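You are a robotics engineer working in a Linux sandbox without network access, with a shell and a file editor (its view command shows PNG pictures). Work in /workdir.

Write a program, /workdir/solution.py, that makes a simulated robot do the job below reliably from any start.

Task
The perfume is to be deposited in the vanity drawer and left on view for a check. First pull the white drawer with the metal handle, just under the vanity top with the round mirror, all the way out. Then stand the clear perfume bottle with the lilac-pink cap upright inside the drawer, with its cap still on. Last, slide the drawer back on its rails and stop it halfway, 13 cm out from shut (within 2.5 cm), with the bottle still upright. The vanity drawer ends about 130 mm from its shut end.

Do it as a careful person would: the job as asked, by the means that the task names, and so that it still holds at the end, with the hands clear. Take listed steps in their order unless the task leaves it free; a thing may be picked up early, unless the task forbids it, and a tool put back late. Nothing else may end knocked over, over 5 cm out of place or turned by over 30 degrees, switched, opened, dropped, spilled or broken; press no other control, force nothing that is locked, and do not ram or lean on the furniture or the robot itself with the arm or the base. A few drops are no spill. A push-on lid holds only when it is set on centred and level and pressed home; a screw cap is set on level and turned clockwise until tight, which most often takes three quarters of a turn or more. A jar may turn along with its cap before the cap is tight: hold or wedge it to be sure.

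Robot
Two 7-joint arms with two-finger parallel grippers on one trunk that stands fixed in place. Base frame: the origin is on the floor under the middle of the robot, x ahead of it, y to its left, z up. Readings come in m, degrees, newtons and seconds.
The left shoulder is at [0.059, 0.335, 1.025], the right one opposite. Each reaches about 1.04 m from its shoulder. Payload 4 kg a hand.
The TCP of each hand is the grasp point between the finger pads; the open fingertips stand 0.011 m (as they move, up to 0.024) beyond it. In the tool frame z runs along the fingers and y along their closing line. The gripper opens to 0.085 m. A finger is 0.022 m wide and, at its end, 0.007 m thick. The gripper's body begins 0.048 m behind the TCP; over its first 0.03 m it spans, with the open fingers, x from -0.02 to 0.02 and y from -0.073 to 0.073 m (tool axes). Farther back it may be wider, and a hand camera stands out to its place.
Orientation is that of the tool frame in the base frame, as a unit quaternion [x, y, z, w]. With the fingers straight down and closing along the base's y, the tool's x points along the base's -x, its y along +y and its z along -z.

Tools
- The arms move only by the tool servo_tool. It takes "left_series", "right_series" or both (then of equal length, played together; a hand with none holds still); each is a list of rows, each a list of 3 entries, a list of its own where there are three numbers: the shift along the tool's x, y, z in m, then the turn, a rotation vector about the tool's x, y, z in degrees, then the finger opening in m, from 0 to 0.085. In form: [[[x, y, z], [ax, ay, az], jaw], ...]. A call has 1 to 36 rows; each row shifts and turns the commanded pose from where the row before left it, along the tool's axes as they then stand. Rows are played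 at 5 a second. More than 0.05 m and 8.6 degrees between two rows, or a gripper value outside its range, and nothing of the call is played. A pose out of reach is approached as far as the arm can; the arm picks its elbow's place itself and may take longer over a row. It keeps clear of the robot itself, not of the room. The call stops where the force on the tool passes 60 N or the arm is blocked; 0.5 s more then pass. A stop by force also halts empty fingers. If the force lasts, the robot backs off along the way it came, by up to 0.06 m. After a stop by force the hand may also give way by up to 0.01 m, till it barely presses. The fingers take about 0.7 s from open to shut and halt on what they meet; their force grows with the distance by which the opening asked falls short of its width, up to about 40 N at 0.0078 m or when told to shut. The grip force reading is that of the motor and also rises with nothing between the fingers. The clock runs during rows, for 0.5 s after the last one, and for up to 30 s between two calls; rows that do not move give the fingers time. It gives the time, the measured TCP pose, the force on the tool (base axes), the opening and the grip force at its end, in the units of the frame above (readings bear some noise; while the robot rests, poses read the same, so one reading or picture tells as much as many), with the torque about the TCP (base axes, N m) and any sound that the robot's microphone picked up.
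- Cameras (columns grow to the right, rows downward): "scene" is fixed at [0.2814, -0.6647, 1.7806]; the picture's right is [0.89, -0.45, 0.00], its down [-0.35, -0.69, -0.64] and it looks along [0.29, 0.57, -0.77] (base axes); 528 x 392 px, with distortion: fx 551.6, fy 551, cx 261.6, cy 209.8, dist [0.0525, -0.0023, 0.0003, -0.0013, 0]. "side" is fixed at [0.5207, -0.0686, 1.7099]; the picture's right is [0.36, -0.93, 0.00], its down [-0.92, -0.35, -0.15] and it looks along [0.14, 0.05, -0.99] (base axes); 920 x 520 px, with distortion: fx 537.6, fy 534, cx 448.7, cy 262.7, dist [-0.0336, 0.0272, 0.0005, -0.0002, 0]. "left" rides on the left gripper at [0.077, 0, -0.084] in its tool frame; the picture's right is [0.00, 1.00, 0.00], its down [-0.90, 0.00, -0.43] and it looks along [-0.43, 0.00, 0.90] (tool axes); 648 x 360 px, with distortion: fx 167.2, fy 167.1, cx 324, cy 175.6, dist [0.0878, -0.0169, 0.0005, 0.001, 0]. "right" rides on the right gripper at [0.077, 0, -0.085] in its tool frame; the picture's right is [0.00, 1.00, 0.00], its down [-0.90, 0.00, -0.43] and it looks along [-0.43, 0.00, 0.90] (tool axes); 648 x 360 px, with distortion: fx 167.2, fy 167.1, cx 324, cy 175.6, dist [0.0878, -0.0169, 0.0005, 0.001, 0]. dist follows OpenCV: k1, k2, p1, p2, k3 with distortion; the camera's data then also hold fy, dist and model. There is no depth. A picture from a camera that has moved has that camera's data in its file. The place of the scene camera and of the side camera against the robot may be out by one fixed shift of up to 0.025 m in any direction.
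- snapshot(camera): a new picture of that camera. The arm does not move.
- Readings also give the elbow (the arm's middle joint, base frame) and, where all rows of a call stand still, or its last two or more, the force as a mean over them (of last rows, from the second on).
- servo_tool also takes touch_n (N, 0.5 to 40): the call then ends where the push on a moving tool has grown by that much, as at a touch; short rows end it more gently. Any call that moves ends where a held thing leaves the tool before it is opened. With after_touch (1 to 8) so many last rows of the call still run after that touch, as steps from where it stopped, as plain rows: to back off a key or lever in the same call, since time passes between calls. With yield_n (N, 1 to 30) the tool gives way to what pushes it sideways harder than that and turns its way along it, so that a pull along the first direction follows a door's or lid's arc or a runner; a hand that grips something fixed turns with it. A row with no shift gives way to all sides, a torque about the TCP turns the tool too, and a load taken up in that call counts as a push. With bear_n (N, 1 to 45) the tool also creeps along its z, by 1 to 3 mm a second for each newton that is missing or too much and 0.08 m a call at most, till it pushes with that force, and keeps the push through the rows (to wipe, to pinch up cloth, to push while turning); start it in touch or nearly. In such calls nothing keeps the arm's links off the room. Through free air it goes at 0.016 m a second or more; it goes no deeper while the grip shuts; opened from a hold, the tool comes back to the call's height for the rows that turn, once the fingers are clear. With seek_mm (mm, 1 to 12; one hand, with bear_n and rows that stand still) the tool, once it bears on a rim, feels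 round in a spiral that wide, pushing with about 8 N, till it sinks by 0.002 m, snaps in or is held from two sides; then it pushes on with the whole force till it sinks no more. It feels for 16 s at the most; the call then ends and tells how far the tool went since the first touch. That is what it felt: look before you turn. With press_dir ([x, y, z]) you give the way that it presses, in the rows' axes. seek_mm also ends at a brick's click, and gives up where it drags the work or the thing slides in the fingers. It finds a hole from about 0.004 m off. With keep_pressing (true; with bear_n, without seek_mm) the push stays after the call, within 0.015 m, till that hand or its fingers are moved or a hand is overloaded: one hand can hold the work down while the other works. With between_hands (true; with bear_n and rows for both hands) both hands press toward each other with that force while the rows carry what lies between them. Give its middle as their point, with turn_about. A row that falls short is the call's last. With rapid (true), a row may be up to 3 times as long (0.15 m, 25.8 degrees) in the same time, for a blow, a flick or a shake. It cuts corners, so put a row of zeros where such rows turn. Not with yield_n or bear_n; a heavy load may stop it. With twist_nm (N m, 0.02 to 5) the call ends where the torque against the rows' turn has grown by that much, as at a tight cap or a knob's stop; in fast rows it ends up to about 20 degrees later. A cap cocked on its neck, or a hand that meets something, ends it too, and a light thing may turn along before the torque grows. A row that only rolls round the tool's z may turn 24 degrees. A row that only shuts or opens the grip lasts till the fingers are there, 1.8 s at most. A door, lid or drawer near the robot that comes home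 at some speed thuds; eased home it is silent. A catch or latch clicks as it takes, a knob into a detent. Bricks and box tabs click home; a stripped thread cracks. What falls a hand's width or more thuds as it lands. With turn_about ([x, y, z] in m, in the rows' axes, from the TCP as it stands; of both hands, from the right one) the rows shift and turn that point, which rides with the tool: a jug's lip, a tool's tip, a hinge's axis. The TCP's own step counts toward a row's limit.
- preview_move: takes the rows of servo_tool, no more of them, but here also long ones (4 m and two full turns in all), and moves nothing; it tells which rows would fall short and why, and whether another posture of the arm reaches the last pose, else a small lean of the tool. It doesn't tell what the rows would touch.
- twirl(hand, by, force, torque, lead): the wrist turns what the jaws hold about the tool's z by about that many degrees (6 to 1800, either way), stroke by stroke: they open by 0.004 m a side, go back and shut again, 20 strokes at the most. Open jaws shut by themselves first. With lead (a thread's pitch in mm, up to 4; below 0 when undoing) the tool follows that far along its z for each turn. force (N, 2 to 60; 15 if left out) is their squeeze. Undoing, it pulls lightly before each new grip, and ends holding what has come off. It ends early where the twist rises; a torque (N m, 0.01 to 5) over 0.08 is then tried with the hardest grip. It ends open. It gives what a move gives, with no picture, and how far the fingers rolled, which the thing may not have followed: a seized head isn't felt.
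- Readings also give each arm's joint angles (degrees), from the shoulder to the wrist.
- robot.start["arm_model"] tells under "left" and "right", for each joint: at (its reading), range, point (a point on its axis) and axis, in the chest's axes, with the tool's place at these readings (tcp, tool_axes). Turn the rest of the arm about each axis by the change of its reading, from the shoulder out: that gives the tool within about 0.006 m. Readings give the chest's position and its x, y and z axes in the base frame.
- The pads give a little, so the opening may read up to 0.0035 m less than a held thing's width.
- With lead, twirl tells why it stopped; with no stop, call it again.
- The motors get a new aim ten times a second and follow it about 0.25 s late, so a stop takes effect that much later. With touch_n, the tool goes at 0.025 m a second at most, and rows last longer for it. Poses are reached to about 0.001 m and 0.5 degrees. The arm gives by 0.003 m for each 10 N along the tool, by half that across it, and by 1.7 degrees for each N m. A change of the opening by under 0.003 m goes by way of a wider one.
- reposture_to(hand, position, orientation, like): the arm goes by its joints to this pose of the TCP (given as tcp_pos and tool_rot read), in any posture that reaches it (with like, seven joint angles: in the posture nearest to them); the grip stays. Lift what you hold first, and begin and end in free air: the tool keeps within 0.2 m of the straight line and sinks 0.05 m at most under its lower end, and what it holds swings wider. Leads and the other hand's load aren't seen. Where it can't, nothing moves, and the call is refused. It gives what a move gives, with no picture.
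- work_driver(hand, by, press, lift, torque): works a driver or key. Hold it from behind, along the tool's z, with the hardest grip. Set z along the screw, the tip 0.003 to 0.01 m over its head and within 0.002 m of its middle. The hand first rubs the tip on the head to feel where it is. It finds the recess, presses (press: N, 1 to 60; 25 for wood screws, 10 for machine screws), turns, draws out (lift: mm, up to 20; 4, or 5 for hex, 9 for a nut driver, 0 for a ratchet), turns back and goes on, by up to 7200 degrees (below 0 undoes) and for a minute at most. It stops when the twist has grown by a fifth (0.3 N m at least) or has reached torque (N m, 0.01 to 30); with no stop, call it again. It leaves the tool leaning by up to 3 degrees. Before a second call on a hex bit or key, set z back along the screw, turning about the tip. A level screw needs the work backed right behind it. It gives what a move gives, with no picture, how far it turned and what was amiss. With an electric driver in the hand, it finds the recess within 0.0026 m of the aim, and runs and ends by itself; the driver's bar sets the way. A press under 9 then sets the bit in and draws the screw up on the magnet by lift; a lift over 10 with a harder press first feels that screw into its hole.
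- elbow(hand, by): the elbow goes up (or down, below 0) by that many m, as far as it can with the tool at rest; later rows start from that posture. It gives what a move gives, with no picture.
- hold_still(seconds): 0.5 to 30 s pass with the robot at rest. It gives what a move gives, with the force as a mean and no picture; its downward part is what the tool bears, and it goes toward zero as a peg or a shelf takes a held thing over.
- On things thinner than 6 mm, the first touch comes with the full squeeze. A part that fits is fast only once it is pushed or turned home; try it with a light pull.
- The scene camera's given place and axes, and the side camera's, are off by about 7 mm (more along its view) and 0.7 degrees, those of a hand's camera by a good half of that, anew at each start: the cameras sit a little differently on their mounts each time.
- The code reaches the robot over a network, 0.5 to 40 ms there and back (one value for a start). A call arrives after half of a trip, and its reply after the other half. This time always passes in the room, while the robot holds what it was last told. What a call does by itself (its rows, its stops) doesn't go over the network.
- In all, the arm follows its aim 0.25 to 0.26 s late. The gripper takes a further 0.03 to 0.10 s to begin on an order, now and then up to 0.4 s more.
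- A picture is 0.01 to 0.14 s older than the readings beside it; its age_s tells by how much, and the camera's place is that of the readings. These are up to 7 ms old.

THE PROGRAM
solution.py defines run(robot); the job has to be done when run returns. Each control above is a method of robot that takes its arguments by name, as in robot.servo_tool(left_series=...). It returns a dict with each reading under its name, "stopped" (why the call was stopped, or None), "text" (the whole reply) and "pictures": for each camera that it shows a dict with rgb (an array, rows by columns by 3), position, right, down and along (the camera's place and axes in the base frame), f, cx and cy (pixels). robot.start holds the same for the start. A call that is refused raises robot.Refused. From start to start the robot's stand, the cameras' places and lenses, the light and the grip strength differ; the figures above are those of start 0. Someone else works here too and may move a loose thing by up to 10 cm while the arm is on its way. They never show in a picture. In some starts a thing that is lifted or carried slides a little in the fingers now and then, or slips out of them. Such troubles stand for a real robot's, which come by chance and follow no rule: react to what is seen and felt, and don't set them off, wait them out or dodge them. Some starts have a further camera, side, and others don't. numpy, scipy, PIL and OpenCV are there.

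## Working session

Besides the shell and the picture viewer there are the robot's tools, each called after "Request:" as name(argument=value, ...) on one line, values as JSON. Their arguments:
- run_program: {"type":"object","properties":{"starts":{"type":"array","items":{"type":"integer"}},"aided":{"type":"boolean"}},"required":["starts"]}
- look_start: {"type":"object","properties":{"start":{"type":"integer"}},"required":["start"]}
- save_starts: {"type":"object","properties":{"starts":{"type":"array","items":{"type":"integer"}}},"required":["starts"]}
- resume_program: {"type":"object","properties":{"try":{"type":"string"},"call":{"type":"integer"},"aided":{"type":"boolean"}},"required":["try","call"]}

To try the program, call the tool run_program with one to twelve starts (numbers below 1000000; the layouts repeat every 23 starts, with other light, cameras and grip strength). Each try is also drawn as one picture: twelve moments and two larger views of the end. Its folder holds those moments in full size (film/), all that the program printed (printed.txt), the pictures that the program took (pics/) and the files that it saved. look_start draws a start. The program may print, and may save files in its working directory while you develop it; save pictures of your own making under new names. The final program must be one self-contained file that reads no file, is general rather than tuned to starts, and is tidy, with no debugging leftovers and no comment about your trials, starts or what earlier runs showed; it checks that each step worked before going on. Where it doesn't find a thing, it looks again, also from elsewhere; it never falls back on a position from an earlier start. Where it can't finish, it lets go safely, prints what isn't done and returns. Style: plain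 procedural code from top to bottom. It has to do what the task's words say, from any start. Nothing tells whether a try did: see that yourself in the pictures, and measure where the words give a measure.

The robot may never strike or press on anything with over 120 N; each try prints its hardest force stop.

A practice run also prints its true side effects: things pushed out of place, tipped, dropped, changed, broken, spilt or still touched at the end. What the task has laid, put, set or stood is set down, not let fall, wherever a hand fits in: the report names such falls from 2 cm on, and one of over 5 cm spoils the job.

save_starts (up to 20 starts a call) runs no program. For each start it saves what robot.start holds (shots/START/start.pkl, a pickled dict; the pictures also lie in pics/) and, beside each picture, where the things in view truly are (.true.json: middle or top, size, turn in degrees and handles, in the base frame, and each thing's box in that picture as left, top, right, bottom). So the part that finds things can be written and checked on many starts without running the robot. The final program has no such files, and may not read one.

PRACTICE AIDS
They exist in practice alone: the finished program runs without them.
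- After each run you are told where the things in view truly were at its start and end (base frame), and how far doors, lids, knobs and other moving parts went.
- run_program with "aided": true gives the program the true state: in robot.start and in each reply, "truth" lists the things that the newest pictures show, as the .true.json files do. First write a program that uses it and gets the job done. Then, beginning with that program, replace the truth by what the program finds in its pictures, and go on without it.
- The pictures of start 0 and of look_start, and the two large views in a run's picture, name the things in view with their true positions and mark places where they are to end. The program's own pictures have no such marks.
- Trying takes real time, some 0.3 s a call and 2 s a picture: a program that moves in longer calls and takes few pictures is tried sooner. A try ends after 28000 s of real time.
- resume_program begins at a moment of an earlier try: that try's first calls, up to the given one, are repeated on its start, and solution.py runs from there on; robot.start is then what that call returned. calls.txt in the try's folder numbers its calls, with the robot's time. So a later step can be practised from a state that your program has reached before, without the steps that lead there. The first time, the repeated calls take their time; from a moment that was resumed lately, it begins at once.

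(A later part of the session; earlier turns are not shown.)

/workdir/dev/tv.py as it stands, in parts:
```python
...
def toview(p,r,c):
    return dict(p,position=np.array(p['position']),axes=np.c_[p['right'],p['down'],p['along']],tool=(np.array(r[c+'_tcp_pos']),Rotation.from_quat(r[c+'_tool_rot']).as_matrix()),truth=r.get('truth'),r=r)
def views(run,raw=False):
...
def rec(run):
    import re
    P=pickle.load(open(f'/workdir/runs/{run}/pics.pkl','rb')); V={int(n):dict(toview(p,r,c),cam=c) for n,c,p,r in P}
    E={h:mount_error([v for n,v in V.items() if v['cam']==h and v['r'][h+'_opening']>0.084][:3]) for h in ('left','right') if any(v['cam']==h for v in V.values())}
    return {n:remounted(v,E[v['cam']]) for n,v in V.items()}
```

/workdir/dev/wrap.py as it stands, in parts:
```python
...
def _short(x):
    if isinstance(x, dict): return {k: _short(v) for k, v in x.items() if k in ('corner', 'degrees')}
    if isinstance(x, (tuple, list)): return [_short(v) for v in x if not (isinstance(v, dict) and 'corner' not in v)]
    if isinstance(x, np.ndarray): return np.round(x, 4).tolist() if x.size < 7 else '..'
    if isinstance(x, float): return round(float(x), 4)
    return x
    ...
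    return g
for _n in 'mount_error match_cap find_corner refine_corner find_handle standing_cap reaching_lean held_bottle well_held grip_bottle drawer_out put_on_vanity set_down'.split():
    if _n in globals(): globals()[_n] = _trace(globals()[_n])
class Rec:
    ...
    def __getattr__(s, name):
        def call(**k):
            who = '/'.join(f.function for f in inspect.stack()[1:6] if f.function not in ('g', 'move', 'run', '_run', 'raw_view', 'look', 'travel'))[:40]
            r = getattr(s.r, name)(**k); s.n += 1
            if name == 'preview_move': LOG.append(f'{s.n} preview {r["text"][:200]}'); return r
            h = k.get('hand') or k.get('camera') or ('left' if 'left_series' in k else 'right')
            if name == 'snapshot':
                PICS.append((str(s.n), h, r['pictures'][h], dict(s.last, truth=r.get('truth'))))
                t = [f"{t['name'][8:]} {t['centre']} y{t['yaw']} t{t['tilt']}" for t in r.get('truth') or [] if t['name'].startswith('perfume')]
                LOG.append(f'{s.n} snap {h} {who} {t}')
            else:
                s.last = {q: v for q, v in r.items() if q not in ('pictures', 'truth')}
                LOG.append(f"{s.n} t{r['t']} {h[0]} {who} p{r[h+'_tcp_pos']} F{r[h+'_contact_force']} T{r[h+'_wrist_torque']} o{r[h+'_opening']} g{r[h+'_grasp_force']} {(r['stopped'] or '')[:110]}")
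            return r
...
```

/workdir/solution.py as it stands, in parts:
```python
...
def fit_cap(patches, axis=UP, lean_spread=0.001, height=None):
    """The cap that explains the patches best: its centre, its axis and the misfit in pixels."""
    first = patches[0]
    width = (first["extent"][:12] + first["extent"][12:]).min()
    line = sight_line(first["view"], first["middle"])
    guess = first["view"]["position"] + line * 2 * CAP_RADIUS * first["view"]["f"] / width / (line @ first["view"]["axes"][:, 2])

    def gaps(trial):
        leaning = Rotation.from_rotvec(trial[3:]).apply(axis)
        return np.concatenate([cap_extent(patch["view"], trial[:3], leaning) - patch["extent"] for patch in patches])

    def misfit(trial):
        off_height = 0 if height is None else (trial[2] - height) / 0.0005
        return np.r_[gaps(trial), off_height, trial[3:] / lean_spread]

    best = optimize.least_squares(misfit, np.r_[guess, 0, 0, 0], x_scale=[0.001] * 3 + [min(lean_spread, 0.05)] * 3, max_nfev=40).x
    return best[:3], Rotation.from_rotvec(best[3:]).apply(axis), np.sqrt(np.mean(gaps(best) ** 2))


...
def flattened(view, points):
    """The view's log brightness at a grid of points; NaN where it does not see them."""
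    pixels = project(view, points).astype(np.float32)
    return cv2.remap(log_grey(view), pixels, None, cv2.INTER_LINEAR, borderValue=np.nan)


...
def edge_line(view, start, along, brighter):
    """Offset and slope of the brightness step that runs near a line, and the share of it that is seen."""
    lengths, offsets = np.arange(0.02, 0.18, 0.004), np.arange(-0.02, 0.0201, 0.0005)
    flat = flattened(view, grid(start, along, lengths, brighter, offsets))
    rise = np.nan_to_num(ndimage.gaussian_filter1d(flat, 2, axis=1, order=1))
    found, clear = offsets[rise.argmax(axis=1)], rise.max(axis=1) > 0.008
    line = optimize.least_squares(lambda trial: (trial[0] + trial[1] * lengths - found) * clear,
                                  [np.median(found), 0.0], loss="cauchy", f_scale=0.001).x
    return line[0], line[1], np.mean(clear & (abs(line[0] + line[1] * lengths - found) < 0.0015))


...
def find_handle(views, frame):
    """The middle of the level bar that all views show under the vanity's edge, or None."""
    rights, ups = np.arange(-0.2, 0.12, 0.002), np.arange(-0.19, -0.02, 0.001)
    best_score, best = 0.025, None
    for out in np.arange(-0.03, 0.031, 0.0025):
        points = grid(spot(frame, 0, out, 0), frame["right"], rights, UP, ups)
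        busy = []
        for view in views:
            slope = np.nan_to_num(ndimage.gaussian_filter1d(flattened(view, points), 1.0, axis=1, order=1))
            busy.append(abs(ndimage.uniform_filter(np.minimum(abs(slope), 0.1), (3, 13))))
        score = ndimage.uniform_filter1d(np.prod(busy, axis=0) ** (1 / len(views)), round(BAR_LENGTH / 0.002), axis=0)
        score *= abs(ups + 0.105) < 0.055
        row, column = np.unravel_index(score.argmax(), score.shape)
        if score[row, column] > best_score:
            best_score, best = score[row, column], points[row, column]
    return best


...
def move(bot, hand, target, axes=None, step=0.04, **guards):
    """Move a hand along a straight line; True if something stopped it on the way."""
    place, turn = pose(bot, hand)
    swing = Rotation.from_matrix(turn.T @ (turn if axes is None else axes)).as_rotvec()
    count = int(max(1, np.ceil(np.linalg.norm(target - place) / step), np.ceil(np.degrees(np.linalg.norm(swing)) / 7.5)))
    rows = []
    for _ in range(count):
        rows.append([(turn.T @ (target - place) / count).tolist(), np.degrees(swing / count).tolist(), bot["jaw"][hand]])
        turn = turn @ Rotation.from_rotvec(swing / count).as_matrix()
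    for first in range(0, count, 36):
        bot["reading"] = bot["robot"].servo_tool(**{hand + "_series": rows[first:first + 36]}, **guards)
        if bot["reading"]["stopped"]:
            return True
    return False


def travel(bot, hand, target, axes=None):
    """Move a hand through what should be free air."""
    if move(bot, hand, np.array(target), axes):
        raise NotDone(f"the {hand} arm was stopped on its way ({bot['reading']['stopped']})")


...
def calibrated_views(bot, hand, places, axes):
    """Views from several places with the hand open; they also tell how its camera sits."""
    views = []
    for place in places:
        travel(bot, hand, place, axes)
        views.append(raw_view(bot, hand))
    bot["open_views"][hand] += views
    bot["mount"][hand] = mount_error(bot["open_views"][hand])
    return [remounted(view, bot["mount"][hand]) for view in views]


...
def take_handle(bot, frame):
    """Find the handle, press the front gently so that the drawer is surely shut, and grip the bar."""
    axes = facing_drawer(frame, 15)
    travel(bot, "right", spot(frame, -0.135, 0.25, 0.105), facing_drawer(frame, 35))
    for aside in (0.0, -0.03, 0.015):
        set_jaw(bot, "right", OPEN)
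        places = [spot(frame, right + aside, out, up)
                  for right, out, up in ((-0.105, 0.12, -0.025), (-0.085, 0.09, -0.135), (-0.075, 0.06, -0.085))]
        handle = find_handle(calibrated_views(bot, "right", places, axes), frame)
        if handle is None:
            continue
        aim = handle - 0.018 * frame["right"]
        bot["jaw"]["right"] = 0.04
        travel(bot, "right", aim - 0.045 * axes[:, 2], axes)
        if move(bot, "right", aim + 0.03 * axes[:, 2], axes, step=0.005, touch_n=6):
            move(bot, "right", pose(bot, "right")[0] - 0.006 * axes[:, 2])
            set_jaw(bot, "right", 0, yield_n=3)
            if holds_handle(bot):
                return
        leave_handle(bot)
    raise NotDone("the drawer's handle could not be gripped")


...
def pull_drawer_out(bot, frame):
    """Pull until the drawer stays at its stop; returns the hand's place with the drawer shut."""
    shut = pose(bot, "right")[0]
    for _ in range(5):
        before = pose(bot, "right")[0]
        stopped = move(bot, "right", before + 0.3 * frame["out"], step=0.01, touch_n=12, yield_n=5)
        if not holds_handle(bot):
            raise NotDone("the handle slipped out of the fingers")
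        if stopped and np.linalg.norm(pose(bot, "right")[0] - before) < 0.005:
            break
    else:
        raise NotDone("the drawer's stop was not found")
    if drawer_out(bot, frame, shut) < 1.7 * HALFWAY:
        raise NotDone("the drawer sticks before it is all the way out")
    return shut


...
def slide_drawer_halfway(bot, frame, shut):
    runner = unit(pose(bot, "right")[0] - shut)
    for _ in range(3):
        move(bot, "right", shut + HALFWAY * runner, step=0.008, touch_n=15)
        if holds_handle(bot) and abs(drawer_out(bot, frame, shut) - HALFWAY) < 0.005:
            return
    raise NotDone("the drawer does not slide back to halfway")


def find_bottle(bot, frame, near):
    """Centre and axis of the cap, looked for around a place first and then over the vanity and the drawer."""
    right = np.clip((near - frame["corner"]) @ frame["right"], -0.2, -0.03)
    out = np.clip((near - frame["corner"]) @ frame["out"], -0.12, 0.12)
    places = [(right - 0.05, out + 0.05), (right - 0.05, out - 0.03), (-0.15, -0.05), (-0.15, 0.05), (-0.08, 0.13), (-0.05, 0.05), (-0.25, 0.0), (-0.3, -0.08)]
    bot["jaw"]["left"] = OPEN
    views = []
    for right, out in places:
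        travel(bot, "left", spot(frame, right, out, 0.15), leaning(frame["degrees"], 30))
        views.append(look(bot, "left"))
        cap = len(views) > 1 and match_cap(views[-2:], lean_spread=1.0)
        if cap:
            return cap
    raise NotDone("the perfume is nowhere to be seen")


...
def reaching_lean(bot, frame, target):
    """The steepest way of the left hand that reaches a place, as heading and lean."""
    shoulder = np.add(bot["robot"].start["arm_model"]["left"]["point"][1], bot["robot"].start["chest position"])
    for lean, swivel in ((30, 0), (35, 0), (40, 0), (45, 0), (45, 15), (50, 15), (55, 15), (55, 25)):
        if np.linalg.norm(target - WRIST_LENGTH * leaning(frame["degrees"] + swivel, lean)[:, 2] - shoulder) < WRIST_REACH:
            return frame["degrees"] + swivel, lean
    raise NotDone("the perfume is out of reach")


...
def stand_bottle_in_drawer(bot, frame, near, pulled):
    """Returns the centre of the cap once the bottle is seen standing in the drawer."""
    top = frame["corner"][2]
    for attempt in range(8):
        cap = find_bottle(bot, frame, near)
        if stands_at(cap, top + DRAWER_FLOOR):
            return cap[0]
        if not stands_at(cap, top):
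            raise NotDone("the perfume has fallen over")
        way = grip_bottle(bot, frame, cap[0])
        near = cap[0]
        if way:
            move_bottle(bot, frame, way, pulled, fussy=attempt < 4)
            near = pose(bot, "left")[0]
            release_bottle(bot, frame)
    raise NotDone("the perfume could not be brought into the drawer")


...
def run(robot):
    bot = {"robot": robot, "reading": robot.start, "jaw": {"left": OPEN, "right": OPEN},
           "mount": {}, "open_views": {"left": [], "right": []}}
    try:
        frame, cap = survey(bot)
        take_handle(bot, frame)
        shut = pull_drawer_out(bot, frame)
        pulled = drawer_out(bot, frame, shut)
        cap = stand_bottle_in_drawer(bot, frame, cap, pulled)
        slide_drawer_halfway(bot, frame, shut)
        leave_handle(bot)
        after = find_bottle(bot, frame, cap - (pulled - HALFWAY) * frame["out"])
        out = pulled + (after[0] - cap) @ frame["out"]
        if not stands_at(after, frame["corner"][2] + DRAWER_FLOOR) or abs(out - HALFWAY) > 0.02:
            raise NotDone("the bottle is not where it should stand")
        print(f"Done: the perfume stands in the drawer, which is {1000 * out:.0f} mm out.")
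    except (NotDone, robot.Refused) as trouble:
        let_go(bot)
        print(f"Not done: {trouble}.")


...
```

```bash
cd /workdir/dev && cat > sol.py <<'E'
"""Pull the vanity drawer out, stand the perfume bottle in it and slide the drawer halfway back.

The left hand looks over the vanity and carries the bottle; the right hand works the drawer.
Places at the vanity are given as (right, out, up), in metres, from the inner corner where its
front edge meets the table beside it. Headings are degrees about the base's z axis.
"""

import itertools

import cv2
import numpy as np
from scipy import ndimage, optimize
from scipy.spatial.transform import Rotation

UP = np.array([0.0, 0.0, 1.0])

# The bottle.
CAP_TOP_RADIUS = 0.0107
CAP_FOOT_RADIUS = 0.0090
CAP_LENGTH = 0.031
CAP_HEIGHT = 0.0695                # of its centre, above the bottle's foot
CAP_TINT = np.array([0.10, 0.15])  # log of red and of blue over green, against white
BODY_THICKNESS = 0.027
GRASP_HEIGHT = 0.038
CARRY_HEIGHT = 0.03

# The drawer.
HALFWAY = 0.13
DRAWER_FLOOR = -0.174
BAR_LENGTH = 0.09

# The robot.
OPEN = 0.085
WRIST_LENGTH = 0.31
WRIST_REACH = 0.725
LEFT_POSTURE = [0, 30, -20, 95, 0, 40, 20]
LOOKOUTS = [
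    [(0.60, 0.17, 1.03), (0.58, 0.00, 1.00)],
    [(0.55, 0.05, 1.04), (0.54, 0.22, 1.04)],
    [(0.62, -0.10, 1.03), (0.65, 0.07, 1.03)],
    [(0.45, 0.30, 1.05), (0.47, 0.12, 1.05)],
]
MOUNT_SPREAD = np.array([0.004, 0.004, 0.008, 0.007, 0.007, 0.007])
# Outline of one open finger and half of the palm: an edge's ends in tool axes, and points to take on it.
GRIPPER_EDGES = [
    ((0.0096, 0.0508, 0.0103), (0.0096, 0.0425, 0.0103), 4),
    ((0.0096, 0.0425, 0.0103), (-0.0096, 0.0425, 0.0103), 7),
    ((-0.0096, 0.0425, 0.0103), (-0.0096, 0.0425, -0.0275), 12),
    ((0.0096, 0.0508, 0.0053), (0.0096, 0.0508, 0.0103), 2),
    ((0.0113, 0.0153, -0.0489), (0.0113, 0.0078, -0.0489), 8),
    ((0.0113, 0.0078, -0.0489), (0.0113, 0.0, -0.0510), 5),
    ((0.0113, 0.0153, -0.0519), (0.0113, 0.0153, -0.0489), 3),
    ((-0.0096, 0.0425, -0.0275), (-0.0096, 0.0465, -0.0275), 2),
]


class NotDone(Exception):
    """A step cannot be finished."""


# ---------------------------------------------------------------- geometry

def unit(vector):
    return vector / np.linalg.norm(vector, axis=-1, keepdims=True)


def heading(degrees):
    return np.array([np.cos(np.radians(degrees)), np.sin(np.radians(degrees)), 0.0])


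def circle(count):
    return np.array([heading(360 * index / count)[:2] for index in range(count)])


COMPASS = circle(24)
RING = circle(36)


def tilt_of(axis):
    return np.degrees(np.arccos(np.clip(axis[2], -1, 1)))


def make_frame(corner, degrees):
    return {"corner": corner, "top": corner[2], "degrees": degrees,
            "right": heading(degrees), "out": heading(degrees - 90)}


def spot(frame, right, out, up):
    return frame["corner"] + right * frame["right"] + out * frame["out"] + up * UP


def grid(origin, first, first_steps, second, second_steps):
    """Points of a plane: rows are steps along `first`, columns are steps along `second`."""
    return origin + first_steps[:, None, None] * first + second_steps[None, :, None] * second


def pointing(degrees, lean):
    """Direction that leans from straight down towards a heading."""
    return heading(degrees) * np.sin(np.radians(lean)) - UP * np.cos(np.radians(lean))


def leaning(degrees, lean):
    """Tool axes with the fingers side by side, leaning towards a heading, and the camera above them."""
    z, y = pointing(degrees, lean), heading(degrees - 90)
    return np.c_[np.cross(y, z), y, z]


def facing_drawer(frame, dip):
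    """Tool axes with one finger above the other, pointing at the drawer from the side away from the table."""
    z, x = pointing(frame["degrees"] + 70, 90 - dip), heading(frame["degrees"] + 160)
    return np.c_[x, np.cross(z, x), z]


# ---------------------------------------------------------------- hand cameras

def project(view, points):
    """Pixel coordinates of points; those beyond the lens's range land far outside the picture."""
    local = (points - view["position"]) @ view["axes"]
    depth = np.maximum(local[..., 2], 1e-3)
    x, y = local[..., 0] / depth, local[..., 1] / depth
    k1, k2, p1, p2, k3 = view["dist"]
    r2 = x * x + y * y
    gain = 1 + r2 * (k1 + r2 * (k2 + r2 * k3))
    column = view["f"] * (x * gain + 2 * p1 * x * y + p2 * (r2 + 2 * x * x)) + view["cx"]
    row = view["fy"] * (y * gain + p1 * (r2 + 2 * y * y) + 2 * p2 * x * y) + view["cy"]
    return np.where((r2 < 4.5)[..., None], np.stack([column, row], -1), -1000.0)


def unproject(view, pixel, depth):
    lens = np.array([[view["f"], 0, view["cx"]], [0, view["fy"], view["cy"]], [0, 0, 1]])
    x, y = cv2.undistortPoints(np.array([[pixel]], float), lens, np.array(view["dist"], float))[0, 0]
    return view["position"] + depth * view["axes"] @ [x, y, 1.0]


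def sample(image, pixels):
    return ndimage.map_coordinates(image, [pixels[..., 1], pixels[..., 0]], order=1, mode="nearest")


def flattened(view, points):
    """The view's log brightness at a grid of points; NaN where it does not see them."""
    brightness = np.log(view["rgb"].mean(axis=2, dtype=np.float32) + 15)
    return cv2.remap(brightness, project(view, points).astype(np.float32), None, cv2.INTER_LINEAR, borderValue=np.nan)


def remounted(view, error):
    """The view with its camera shifted along and turned about its own axes."""
    return dict(view, position=view["position"] + view["axes"] @ error[:3],
                axes=view["axes"] @ Rotation.from_rotvec(error[3:]).as_matrix())


def gripper_outline():
    """Points on the open gripper's outline and the outline's direction at each, in tool axes."""
    points, directions = [], []
    for start, end, count in GRIPPER_EDGES:
        margin = 0.25 if count < 6 else 0.12
        line = np.array(start) + np.outer(np.linspace(margin, 1 - margin, count), np.subtract(end, start))
        along = np.tile(unit(np.subtract(end, start)), (count, 1))
        points += [line, line * [1, -1, 1]]
        directions += [along, along * [-1, 1, -1]]
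    return np.vstack(points), np.vstack(directions)


def mount_error(views):
    """How a hand camera really sits on its mount, from the outline of the open gripper in its views."""
    place, turn = views[0]["tool"]
    camera = dict(views[0], position=turn.T @ (views[0]["position"] - place), axes=turn.T @ views[0]["axes"])
    grey = ndimage.gaussian_filter(np.mean([view["rgb"].mean(axis=2) for view in views], axis=0), 0.6)
    points, directions = gripper_outline()
    outward = unit(project(camera, points + 1e-4 * directions) - project(camera, points))[:, ::-1] * [-1, 1]

    across, along = np.arange(-12, 12.1, 1), np.arange(-24, 24.1, 1.5)
    shifts = np.array(list(itertools.product(across, across, along))) / 1000
    pixels = project(camera, points - (shifts @ camera["axes"].T)[:, None])
    soft = np.log(ndimage.gaussian_filter(grey, 1.0) + 15)
    contrast = np.minimum(sample(soft, pixels + 2.5 * outward) - sample(soft, pixels - 2.5 * outward), 0.7)
    error = np.r_[shifts[contrast.mean(axis=1).argmax()], 0, 0, 0]

    def misfit(trial, edge, usable):
        gaps = ((project(remounted(camera, trial), points) - edge) * outward).sum(axis=1)
        return np.r_[gaps * usable / 0.3, trial / MOUNT_SPREAD]

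    for reach in (4, 3, 2.5):
        steps = np.arange(-reach, reach + 0.01, 0.1)
        pixels = project(remounted(camera, error), points)
        trail = pixels[:, None] + steps[:, None] * outward[:, None]
        slope = sample(grey, trail + 0.75 * outward[:, None]) - sample(grey, trail - 0.75 * outward[:, None])
        peak = steps[slope.argmax(axis=1)]
        weight = np.maximum(slope - 0.6 * slope.max(axis=1)[:, None], 0) * (abs(steps - peak[:, None]) < 2)
        edge = pixels + (weight @ steps / (weight.sum(axis=1) + 1e-9))[:, None] * outward
        usable = (slope.max(axis=1) > 6) & (abs(peak) < reach - 0.35)
        error = optimize.least_squares(misfit, error, args=(edge, usable), loss="soft_l1", x_scale=MOUNT_SPREAD).x
    return error


# ---------------------------------------------------------------- seeing the cap

def lilac_patches(view):
    """The cap-coloured patches that lie wholly in a view, each with its extent in every compass direction."""
    levels = np.log(cv2.GaussianBlur(view["rgb"].astype(np.float32), (0, 0), 0.7) + 4)
    tint = levels[..., ::2] - levels[..., 1:2]
    tint -= np.median(tint[levels[..., 1] >= np.percentile(levels[..., 1], 70)], axis=0)
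    lilac = cv2.resize((tint / CAP_TINT).min(axis=2).astype(np.float32), None, fx=2, fy=2)
    disc = cv2.getStructuringElement(cv2.MORPH_ELLIPSE, (9, 9))
    labels, _ = ndimage.label(cv2.morphologyEx((lilac > 0.5).astype(np.uint8), cv2.MORPH_OPEN, disc))
    patches = []
    for index, box in enumerate(ndimage.find_objects(labels), 1):
        rows, columns = np.nonzero(labels[box] == index)
        cut_off = any(side.start == 0 or side.stop == size for side, size in zip(box, lilac.shape))
        if cut_off or len(rows) < 120 or np.median(lilac[box][rows, columns]) > 1.6:
            continue
        pixels = np.c_[columns + box[1].start, rows + box[0].start] / 2 - 0.25
        patches.append({"view": view, "size": len(rows), "middle": pixels.mean(axis=0),
                        "extent": (pixels @ COMPASS.T).max(axis=0) + 0.2})
    return sorted(patches, key=lambda patch: -patch["size"])[:4]


def cap_extent(view, centre, axis):
    """The extent in every compass direction that a cap would have in a view."""
    side = unit(np.cross(axis, [0.6, 0.8, 0.3]))
    ring = RING @ np.array([side, np.cross(axis, side)])
    rims = np.vstack([CAP_TOP_RADIUS * ring + axis * CAP_LENGTH / 2, CAP_FOOT_RADIUS * ring - axis * CAP_LENGTH / 2])
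    return (project(view, centre + rims) @ COMPASS.T).max(axis=0)


def fit_cap(patches, lean_spread=0.001, height=None):
    """The cap that explains the patches best: its centre, its axis and the misfit in pixels."""
    view, extent = patches[0]["view"], patches[0]["extent"]
    width = extent.reshape(2, -1).sum(axis=0).min()
    guess = unproject(view, patches[0]["middle"], 2 * CAP_TOP_RADIUS * view["f"] / width)

    def axis(trial):
        return Rotation.from_rotvec([trial[3], trial[4], 0]).apply(UP)

    def gaps(trial):
        return np.concatenate([cap_extent(patch["view"], trial[:3], axis(trial)) - patch["extent"] for patch in patches])

    def misfit(trial):
        return np.r_[gaps(trial), trial[3:] / lean_spread, 0 if height is None else (trial[2] - height) / 0.0005]

    scale = [0.001] * 3 + [min(lean_spread, 0.05)] * 2
    best = optimize.least_squares(misfit, np.r_[guess, 0, 0], x_scale=scale, max_nfev=40).x
    return {"centre": best[:3], "axis": axis(best), "misfit": np.sqrt(np.mean(gaps(best) ** 2))}


def best_fit(fits):
    return min(fits, key=lambda fit: fit["misfit"], default=None)


def match_cap(views, lean_spread=0.001):
    """The cap on which all views agree, or None."""
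    fits = [fit_cap(patches, lean_spread) for patches in itertools.product(*map(lilac_patches, views))]
    return best_fit(fit for fit in fits if fit["misfit"] < 1.4)


def standing_cap(view, level):
    """The cap of a bottle that stands on a level, from a single view, or None."""
    fits = [fit_cap([patch], height=level + CAP_HEIGHT) for patch in lilac_patches(view)]
    return best_fit(fit for fit in fits
                    if fit["misfit"] * np.linalg.norm(fit["centre"] - view["position"]) / view["f"] < 0.0015)


def stands_on(cap, level):
    return tilt_of(cap["axis"]) < 20 and abs(cap["centre"][2] - CAP_HEIGHT - level) < 0.028


# ---------------------------------------------------------------- seeing the furniture

def find_corner(views, near):
    """The vanity's frame from the two edges that all views show in the level plane through `near`, or None."""
    steps, edge_cells = np.arange(-0.45, 0.451, 0.003), 70
    close = abs(steps) < 0.3
    best_score, best = 0.02, None
    for degrees in range(-90, 1, 2):
        points = grid(near, heading(degrees), steps, heading(degrees - 90), steps)
        flats = ndimage.gaussian_filter([flattened(view, points) for view in views], (0, 1, 1))
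        brighter_right = np.clip(np.nan_to_num(np.gradient(flats, axis=1)), 0, 0.04).min(axis=0)
        darker_out = np.clip(np.nan_to_num(-np.gradient(flats, axis=2)), 0, 0.04).min(axis=0)
        front = ndimage.uniform_filter1d(darker_out, edge_cells, axis=0, origin=edge_cells // 2 - 1)
        table = ndimage.uniform_filter1d(brighter_right, edge_cells, axis=1, origin=-edge_cells // 2)
        score = np.sqrt(abs(front * table)) * np.outer(close, close & (steps > 0))
        peak = np.unravel_index(score.argmax(), score.shape)
        if score[peak] > best_score:
            best_score, best = score[peak], make_frame(points[peak], degrees)
    return best


def edge_line(view, start, along, brighter):
    """Offset and slope of the brightness step that runs near a line, and the share of it that is seen."""
    lengths, offsets = np.arange(0.02, 0.18, 0.004), np.arange(-0.02, 0.0201, 0.0005)
    flat = flattened(view, grid(start, along, lengths, brighter, offsets))
    rise = np.nan_to_num(ndimage.gaussian_filter1d(flat, 2, axis=1, order=1))
    found, clear = offsets[rise.argmax(axis=1)], rise.max(axis=1) > 0.008
    offset, slope = optimize.least_squares(lambda line: (line[0] + line[1] * lengths - found) * clear,
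                                           [np.median(found), 0.0], loss="cauchy", f_scale=0.001).x
    return offset, slope, np.mean(clear & (abs(offset + slope * lengths - found) < 0.0015))


def refine_corner(view, frame):
    """The frame fitted to the two edges in a view from above their corner, or None if they are not there."""
    front, front_slope, front_seen = edge_line(view, frame["corner"], -frame["right"], -frame["out"])
    table, table_slope, table_seen = edge_line(view, frame["corner"], frame["out"], frame["right"])
    if min(front_seen, table_seen) < 0.5 or abs(table_slope + front_slope) > 0.05:
        return None
    return make_frame(spot(frame, table, -front, 0), frame["degrees"] + np.degrees(table_slope - front_slope) / 2)


def find_handle(views, frame):
    """The middle of the level bar that all views show under the vanity's edge, or None."""
    rights, ups = np.arange(-0.2, 0.12, 0.002), np.arange(-0.19, -0.02, 0.001)
    best_score, best = 0.025, None
    for out in np.arange(-0.03, 0.031, 0.0025):
        points = grid(spot(frame, 0, out, 0), frame["right"], rights, UP, ups)
        slopes = ndimage.gaussian_filter1d([flattened(view, points) for view in views], 1.0, axis=2, order=1)
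        busy = abs(ndimage.uniform_filter(np.minimum(abs(np.nan_to_num(slopes)), 0.1), (1, 3, 13)))
        score = ndimage.uniform_filter1d(busy.prod(axis=0) ** (1 / len(views)), round(BAR_LENGTH / 0.002), axis=0)
        score *= (ups > -0.16) & (ups < -0.05)
        peak = np.unravel_index(score.argmax(), score.shape)
        if score[peak] > best_score:
            best_score, best = score[peak], points[peak]
    return best


# ---------------------------------------------------------------- moving and looking

def place_of(bot, hand):
    return np.array(bot["reading"][hand + "_tcp_pos"])


def axes_of(bot, hand):
    return Rotation.from_quat(bot["reading"][hand + "_tool_rot"]).as_matrix()


def opening(bot, hand):
    return bot["reading"][hand + "_opening"]


def move(bot, hand, target, axes=None, step=0.04, **guards):
    """Move a hand along a straight line; True if something stopped it on the way."""
    shift, turn = target - place_of(bot, hand), axes_of(bot, hand)
    swing = np.zeros(3) if axes is None else Rotation.from_matrix(turn.T @ axes).as_rotvec(degrees=True)
    count = int(np.ceil(max(1, np.linalg.norm(shift) / step, np.linalg.norm(swing) / 7.5)))
    rows = []
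    for _ in range(count):
        rows.append([(turn.T @ shift / count).tolist(), (swing / count).tolist(), bot["jaw"][hand]])
        turn = turn @ Rotation.from_rotvec(swing / count, degrees=True).as_matrix()
    for first in range(0, count, 36):
        bot["reading"] = bot["robot"].servo_tool(**{hand + "_series": rows[first:first + 36]}, **guards)
        if bot["reading"]["stopped"]:
            return True
    return False


def travel(bot, hand, target, axes=None):
    """Move a hand through what should be free air."""
    if move(bot, hand, np.array(target), axes):
        raise NotDone(f"the {hand} arm was stopped on its way ({bot['reading']['stopped']})")


def set_jaw(bot, hand, width, **guards):
    bot["jaw"][hand] = float(width)
    rows = [[[0, 0, 0], [0, 0, 0], float(width)]] * 4
    bot["reading"] = bot["robot"].servo_tool(**{hand + "_series": rows}, **guards)


def raw_view(bot, hand):
    picture = bot["robot"].snapshot(camera=hand)["pictures"][hand]
    return dict(picture, position=np.array(picture["position"]), tool=(place_of(bot, hand), axes_of(bot, hand)),
                axes=np.c_[picture["right"], picture["down"], picture["along"]])


def look(bot, hand):
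    return remounted(raw_view(bot, hand), bot["mount"][hand])


def look_from(bot, hand, places, axes):
    """Take views with the hand open and calibrate its camera on them; returns all such views so far."""
    for place in places:
        travel(bot, hand, place, axes)
        bot["open_views"][hand].append(raw_view(bot, hand))
    bot["mount"][hand] = mount_error(bot["open_views"][hand])
    return [remounted(view, bot["mount"][hand]) for view in bot["open_views"][hand]]


def survey(bot):
    """Find the vanity's frame and the centre of the perfume's cap."""
    travel(bot, "right", (0.45, -0.30, 1.00))
    travel(bot, "left", (0.47, 0.20, 1.05))
    bot["reading"] = bot["robot"].reposture_to(hand="left", position=[0.55, 0.20, 1.03], like=LEFT_POSTURE,
                                               orientation=Rotation.from_matrix(leaning(-30, 25)).as_quat().tolist())
    for places in LOOKOUTS:
        views = look_from(bot, "left", places, leaning(-30, 25))[-2:]
        cap = match_cap(views)
        frame = find_corner(views, cap["centre"] - CAP_HEIGHT * UP) if cap else None
        if not frame:
            continue
        views = look_from(bot, "left", [spot(frame, -0.03, -0.005, 0.18)], leaning(frame["degrees"], 25))[-3:]
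        cap = match_cap(views)
        if cap:
            corner = np.r_[frame["corner"][:2], cap["centre"][2] - CAP_HEIGHT]
            frame = refine_corner(views[-1], make_frame(corner, frame["degrees"]))
            if frame:
                return frame, cap["centre"]
    raise NotDone("the vanity and the perfume on it were not found")


# ---------------------------------------------------------------- the drawer

def holds_handle(bot):
    return bot["jaw"]["right"] == 0 and 0.005 < opening(bot, "right") < 0.02


def leave_handle(bot):
    set_jaw(bot, "right", 0.04)
    travel(bot, "right", place_of(bot, "right") - 0.08 * axes_of(bot, "right")[:, 2])


def take_handle(bot, frame):
    """Find the handle, touch the front so that the drawer is surely at its shut end, and grip the bar."""
    axes = facing_drawer(frame, 15)
    travel(bot, "right", spot(frame, -0.135, 0.25, 0.105), facing_drawer(frame, 35))
    for aside in (0.0, -0.03, 0.015):
        bot["jaw"]["right"] = OPEN
        places = [spot(frame, right + aside, out, up)
                  for right, out, up in ((-0.105, 0.12, -0.025), (-0.085, 0.09, -0.135), (-0.075, 0.06, -0.085))]
        handle = find_handle(look_from(bot, "right", places, axes)[-3:], frame)
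        if handle is None:
            continue
        aim = handle - 0.018 * frame["right"]
        bot["jaw"]["right"] = 0.04
        travel(bot, "right", aim - 0.045 * axes[:, 2], axes)
        if move(bot, "right", aim + 0.03 * axes[:, 2], axes, step=0.005, touch_n=6):
            move(bot, "right", place_of(bot, "right") - 0.006 * axes[:, 2])
            set_jaw(bot, "right", 0, yield_n=3)
            if holds_handle(bot):
                return
        leave_handle(bot)
    raise NotDone("the drawer's handle could not be gripped")


def pull_drawer_out(bot, frame):
    """Pull until the drawer stays at its stop; returns the way that it has come."""
    shut = place_of(bot, "right")
    for _ in range(5):
        before = place_of(bot, "right")
        stopped = move(bot, "right", before + 0.3 * frame["out"], step=0.01, touch_n=12, yield_n=5)
        if not holds_handle(bot):
            raise NotDone("the handle slipped out of the fingers")
        if stopped and np.linalg.norm(place_of(bot, "right") - before) < 0.005:
            stroke = place_of(bot, "right") - shut
            if np.linalg.norm(stroke) < 1.8 * HALFWAY:
                raise NotDone("the drawer sticks before it is all the way out")
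            return stroke
    raise NotDone("the drawer's stop was not found")


def slide_drawer_halfway(bot, stroke):
    target = place_of(bot, "right") - stroke + HALFWAY * unit(stroke)
    for _ in range(3):
        move(bot, "right", target, step=0.008, touch_n=15)
        if holds_handle(bot) and abs((place_of(bot, "right") - target) @ unit(stroke)) < 0.005:
            return
    raise NotDone("the drawer does not slide back to halfway")


# ---------------------------------------------------------------- the bottle

def find_bottle(bot, frame, near):
    """The cap, looked for around a place first and then over the whole vanity top and the drawer."""
    right = np.clip((near - frame["corner"]) @ frame["right"] - 0.05, -0.25, -0.08)
    out = np.clip((near - frame["corner"]) @ frame["out"], -0.12, 0.10)
    places = [(right, out + 0.05), (right, out - 0.04), (-0.15, -0.05), (-0.15, 0.05), (-0.08, 0.13),
              (-0.05, 0.03), (-0.07, -0.12), (-0.20, -0.12), (-0.30, -0.03)]
    bot["jaw"]["left"] = OPEN
    views = []
    for right, out in places:
        travel(bot, "left", spot(frame, right, out, 0.15), leaning(frame["degrees"], 30))
        views.append(look(bot, "left"))
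        cap = match_cap(views[-2:], lean_spread=1.0) if len(views) > 1 else None
        if cap:
            return cap
    raise NotDone("the perfume is nowhere to be seen")


def reaching_way(bot, frame, target):
    """Heading and lean of the steepest left hand that reaches a place."""
    start = bot["robot"].start
    shoulder = np.add(start["chest position"], start["arm_model"]["left"]["point"][1])
    for swivel, lean in ((0, 30), (0, 35), (0, 40), (0, 45), (15, 45), (15, 50), (15, 55), (25, 55)):
        wrist = target - WRIST_LENGTH * pointing(frame["degrees"] + swivel, lean)
        if np.linalg.norm(wrist - shoulder) < WRIST_REACH:
            return frame["degrees"] + swivel, lean
    raise NotDone("the perfume is out of reach")


def grip_bottle(bot, frame, cap):
    """Close the left hand on the body of the standing bottle; returns the hand's lean, or None without a hold."""
    for _ in range(4):
        planned = cap["centre"]
        body = np.r_[planned[:2], frame["top"] + GRASP_HEIGHT]
        degrees, lean = reaching_way(bot, frame, body)
        axes = leaning(degrees, lean)
        hover = body - 0.05 * heading(degrees) + 0.10 * UP
        travel(bot, "left", hover, axes)
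        cap = standing_cap(look(bot, "left"), frame["top"])
        if not cap:
            return None
        if np.linalg.norm(cap["centre"] - planned) < 0.008:
            break
    else:
        return None
    body[:2] = cap["centre"][:2]
    touched = move(bot, "left", body, axes, step=0.01, touch_n=5)
    cap = standing_cap(look(bot, "left"), frame["top"])
    if cap and not touched and np.linalg.norm(cap["centre"][:2] - body[:2]) < 0.008:
        move(bot, "left", np.r_[cap["centre"][:2], body[2]], axes)
        set_jaw(bot, "left", 0)
        if 0.022 < opening(bot, "left") < 0.048:
            bot["in_hand"] = {"foot": axes.T @ (-GRASP_HEIGHT * UP), "axis": axes.T @ UP}
            return lean
        set_jaw(bot, "left", OPEN)
    travel(bot, "left", hover, axes)
    return None


def holds_bottle(bot):
    return bot["jaw"]["left"] == 0 and opening(bot, "left") > 0.012


def check_hold(bot):
    """True if the bottle is still in the fingers; looks how it sits there now."""
    if not holds_bottle(bot):
        return False
    view = look(bot, "left")
    place, axes = view["tool"]
    fits = [fit_cap([patch], lean_spread=0.3) for patch in lilac_patches(view)]
    cap = best_fit(fit for fit in fits if fit["misfit"] < 3 and np.linalg.norm(fit["centre"] - place) < 0.06)
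    if cap:
        foot = cap["centre"] - CAP_HEIGHT * cap["axis"]
        bot["in_hand"] = {"foot": axes.T @ (foot - place), "axis": axes.T @ cap["axis"]}
    return True


def held_foot(bot):
    return place_of(bot, "left") + axes_of(bot, "left") @ bot["in_hand"]["foot"]


def well_held(bot):
    depth = place_of(bot, "left")[2] - held_foot(bot)[2]
    return depth < GRASP_HEIGHT + 0.012 and tilt_of(axes_of(bot, "left") @ bot["in_hand"]["axis"]) < 12


def righted(bot, axes, limit):
    """Tool axes turned, by at most `limit` degrees, so that a bottle that has tipped in the fingers hangs upright."""
    axis = axes @ bot["in_hand"]["axis"]
    if tilt_of(axis) < 8:
        return axes
    turn = unit(np.cross(axis, UP)) * min(tilt_of(axis), limit)
    return Rotation.from_rotvec(turn, degrees=True).as_matrix() @ axes


def carry(bot, foot, axes):
    """Bring the held bottle's foot to a place; True if the bottle is still held there."""
    move(bot, "left", foot - axes @ bot["in_hand"]["foot"], axes, step=0.02)
    return check_hold(bot)


def set_down(bot, level):
    """Lower the bottle by touch until it rests on a level."""
    for _ in range(4):
        depth = max(held_foot(bot)[2] - level, 0) + 0.015
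        touched = move(bot, "left", place_of(bot, "left") - depth * UP, step=0.004, touch_n=2.5)
        if not check_hold(bot) or (touched and held_foot(bot)[2] < level + 0.012):
            return
    raise NotDone("the perfume could not be brought to rest")


def release_bottle(bot, frame):
    """Open the fingers just clear of the bottle and draw them straight up."""
    set_jaw(bot, "left", min(max(opening(bot, "left"), BODY_THICKNESS) + 0.015, OPEN))
    place = place_of(bot, "left")
    move(bot, "left", place + 0.08 * UP, step=0.01, touch_n=8)
    travel(bot, "left", np.r_[place[:2], frame["top"] + 0.14])


def stand_on_vanity(bot, frame, foot, axes):
    """Stand the held bottle on the vanity top, under a given place of its foot."""
    if carry(bot, np.r_[foot[:2], max(foot[2], frame["top"] + 0.005)], righted(bot, axes, 25)):
        set_down(bot, frame["top"])


def handy_spot(frame):
    """A free place for the bottle's foot, just over the vanity top and within easy reach."""
    return spot(frame, -0.02, -0.07, CARRY_HEIGHT)


def deliver_bottle(bot, frame, lean, pulled, may_regrip):
    """Stand the gripped bottle in the drawer, or on the vanity top if it needs a better grip first."""
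    axes = axes_of(bot, "left")
    if not carry(bot, held_foot(bot) + CARRY_HEIGHT * UP, axes):
        return
    if lean > 35:
        stand_on_vanity(bot, frame, handy_spot(frame), axes)
        return

    # The hand goes down midway between the drawer's side wall and the table that overhangs the drawer.
    right, out = -0.051 + 0.001 * (lean - 30), pulled - 0.097
    if well_held(bot) and not carry(bot, spot(frame, right, -0.05, CARRY_HEIGHT), axes):
        return
    if may_regrip and not well_held(bot):
        stand_on_vanity(bot, frame, held_foot(bot), axes)
        return
    axes = leaning(frame["degrees"] - 45, lean)
    if carry(bot, spot(frame, right, out, CARRY_HEIGHT), axes):
        move(bot, "left", spot(frame, right, out, DRAWER_FLOOR + 0.125), righted(bot, axes, 5), step=0.02)
    if check_hold(bot):
        set_down(bot, frame["top"] + DRAWER_FLOOR)


def stand_bottle_in_drawer(bot, frame, near, pulled):
    """Returns the cap once the bottle is seen standing in the drawer."""
    for attempt in range(8):
        cap = find_bottle(bot, frame, near)
        if stands_on(cap, frame["top"] + DRAWER_FLOOR):
            return cap
        if not stands_on(cap, frame["top"]):
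            raise NotDone("the perfume has fallen over")
        lean = grip_bottle(bot, frame, cap)
        near = cap["centre"]
        if lean:
            deliver_bottle(bot, frame, lean, pulled, may_regrip=attempt < 5)
            near = place_of(bot, "left")
            release_bottle(bot, frame)
    raise NotDone("the perfume could not be brought into the drawer")


# ---------------------------------------------------------------- the job

def check_end(bot, frame, cap, pulled):
    """See that the bottle still stands and has ridden in with the drawer; returns how far out the drawer is."""
    after = find_bottle(bot, frame, cap["centre"] - (pulled - HALFWAY) * frame["out"])
    if not stands_on(after, frame["top"] + DRAWER_FLOOR):
        raise NotDone("the perfume no longer stands in the drawer")
    out = pulled + (after["centre"] - cap["centre"]) @ frame["out"]
    if abs(out - HALFWAY) > 0.02:
        raise NotDone(f"the drawer seems to be {1000 * out:.0f} mm out")
    return out


def let_go(bot, frame):
    """Stand a held bottle back on the vanity top and take both hands off."""
    try:
        if holds_bottle(bot):
            move(bot, "left", np.r_[place_of(bot, "left")[:2], frame["top"] + 0.11], step=0.01, touch_n=10)
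            stand_on_vanity(bot, frame, handy_spot(frame), leaning(frame["degrees"], 30))
            release_bottle(bot, frame)
        if bot["jaw"]["right"] == 0:
            leave_handle(bot)
    except (NotDone, bot["robot"].Refused) as trouble:
        print(f"The hands could not be cleared: {trouble}.")


def run(robot):
    bot = {"robot": robot, "reading": robot.start, "jaw": {"left": OPEN, "right": OPEN},
           "mount": {}, "open_views": {"left": [], "right": []}, "in_hand": None}
    to_do = ["pulling the drawer out", "standing the perfume in it", "leaving it halfway out"]
    frame = None
    try:
        frame, near = survey(bot)
        take_handle(bot, frame)
        stroke = pull_drawer_out(bot, frame)
        to_do.pop(0)

        pulled = np.linalg.norm(stroke)
        frame = make_frame(frame["corner"], np.degrees(np.arctan2(stroke[1], stroke[0])) + 90)
        cap = stand_bottle_in_drawer(bot, frame, near, pulled)
        to_do.pop(0)

        slide_drawer_halfway(bot, stroke)
        leave_handle(bot)
        out = check_end(bot, frame, cap, pulled)
        print(f"Done: the perfume stands in the drawer, which is {1000 * out:.0f} mm out.")
    except (NotDone, robot.Refused) as trouble:
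        let_go(bot, frame)
        print(f"Stopped because {trouble}. Not done: {'; '.join(to_do)}.")
E
python - <<'E'
s=open('/workdir/dev/wrap.py').read()
s=s.replace("if k in ('corner', 'degrees')}","if k in ('corner', 'degrees', 'centre', 'axis', 'misfit')}").replace("'corner' not in v)]","'corner' not in v and 'misfit' not in v)]")
s=s.replace("'mount_error match_cap find_corner refine_corner find_handle standing_cap reaching_lean held_bottle well_held grip_bottle drawer_out put_on_vanity set_down'","'mount_error match_cap find_corner refine_corner find_handle standing_cap reaching_way held_foot well_held grip_bottle pull_drawer_out'")
open('/workdir/dev/wrap.py','w').write(s)
E
cat sol.py wrap.py > ../solution.py; python -m pyflakes sol.py 2>&1 | head; awk 'length>120' sol.py; wc -l sol.py
python - <<'E'
import sys; sys.path.insert(0,'/workdir/dev')
import sol, per, numpy as np
from tv import rec
V=rec('010_start12')
c=sol.match_cap([V[5],V[7]]); print(c); f=sol.find_corner([V[5],V[7]],c['centre']-sol.CAP_HEIGHT*sol.UP); print(f['corner'],f['degrees']); f=sol.refine_corner(V[9],f); print(f['corner'],f['degrees'],sol.find_handle([V[13],V[15],V[17]],f),sol.match_cap([V[48],V[50]],1.0))
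z=sol.heading(-45+70)*np.cos(np.radians(15))-sol.UP*np.sin(np.radians(15)); print(sol.facing_drawer(sol.make_frame(np.zeros(3),-45),15).T,z,sol.unit(np.cross(sol.UP,z))); print(sol.leaning(0,30).T)
E
```

```text
python3.13: No module named pyflakes
        return np.concatenate([cap_extent(patch["view"], trial[:3], axis(trial)) - patch["extent"] for patch in patches])
684 sol.py
{'centre': array([0.8624, 0.0962, 0.8235]), 'axis': array([-0., -0.,  1.]), 'misfit': np.float64(1.0013925443090868)}
[ 0.8008 -0.0237  0.754 ] -44
[ 0.7979 -0.0228  0.754 ] -44.02604985903994 [0.7862 0.0024 0.656 ] {'centre': array([ 0.6489, -0.1067,  0.6528]), 'axis': array([0.0211, 0.0802, 0.9966]), 'misfit': np.float64(0.37521265928471204)}
[[-0.4226  0.9063  0.    ]
 [ 0.2346  0.1094  0.9659]
 [ 0.8754  0.4082 -0.2588]] [ 0.8754  0.4082 -0.2588] [-0.4226  0.9063  0.    ]
[[ 0.866  0.     0.5  ]
 [ 0.    -1.     0.   ]
 [ 0.5    0.    -0.866]]
```

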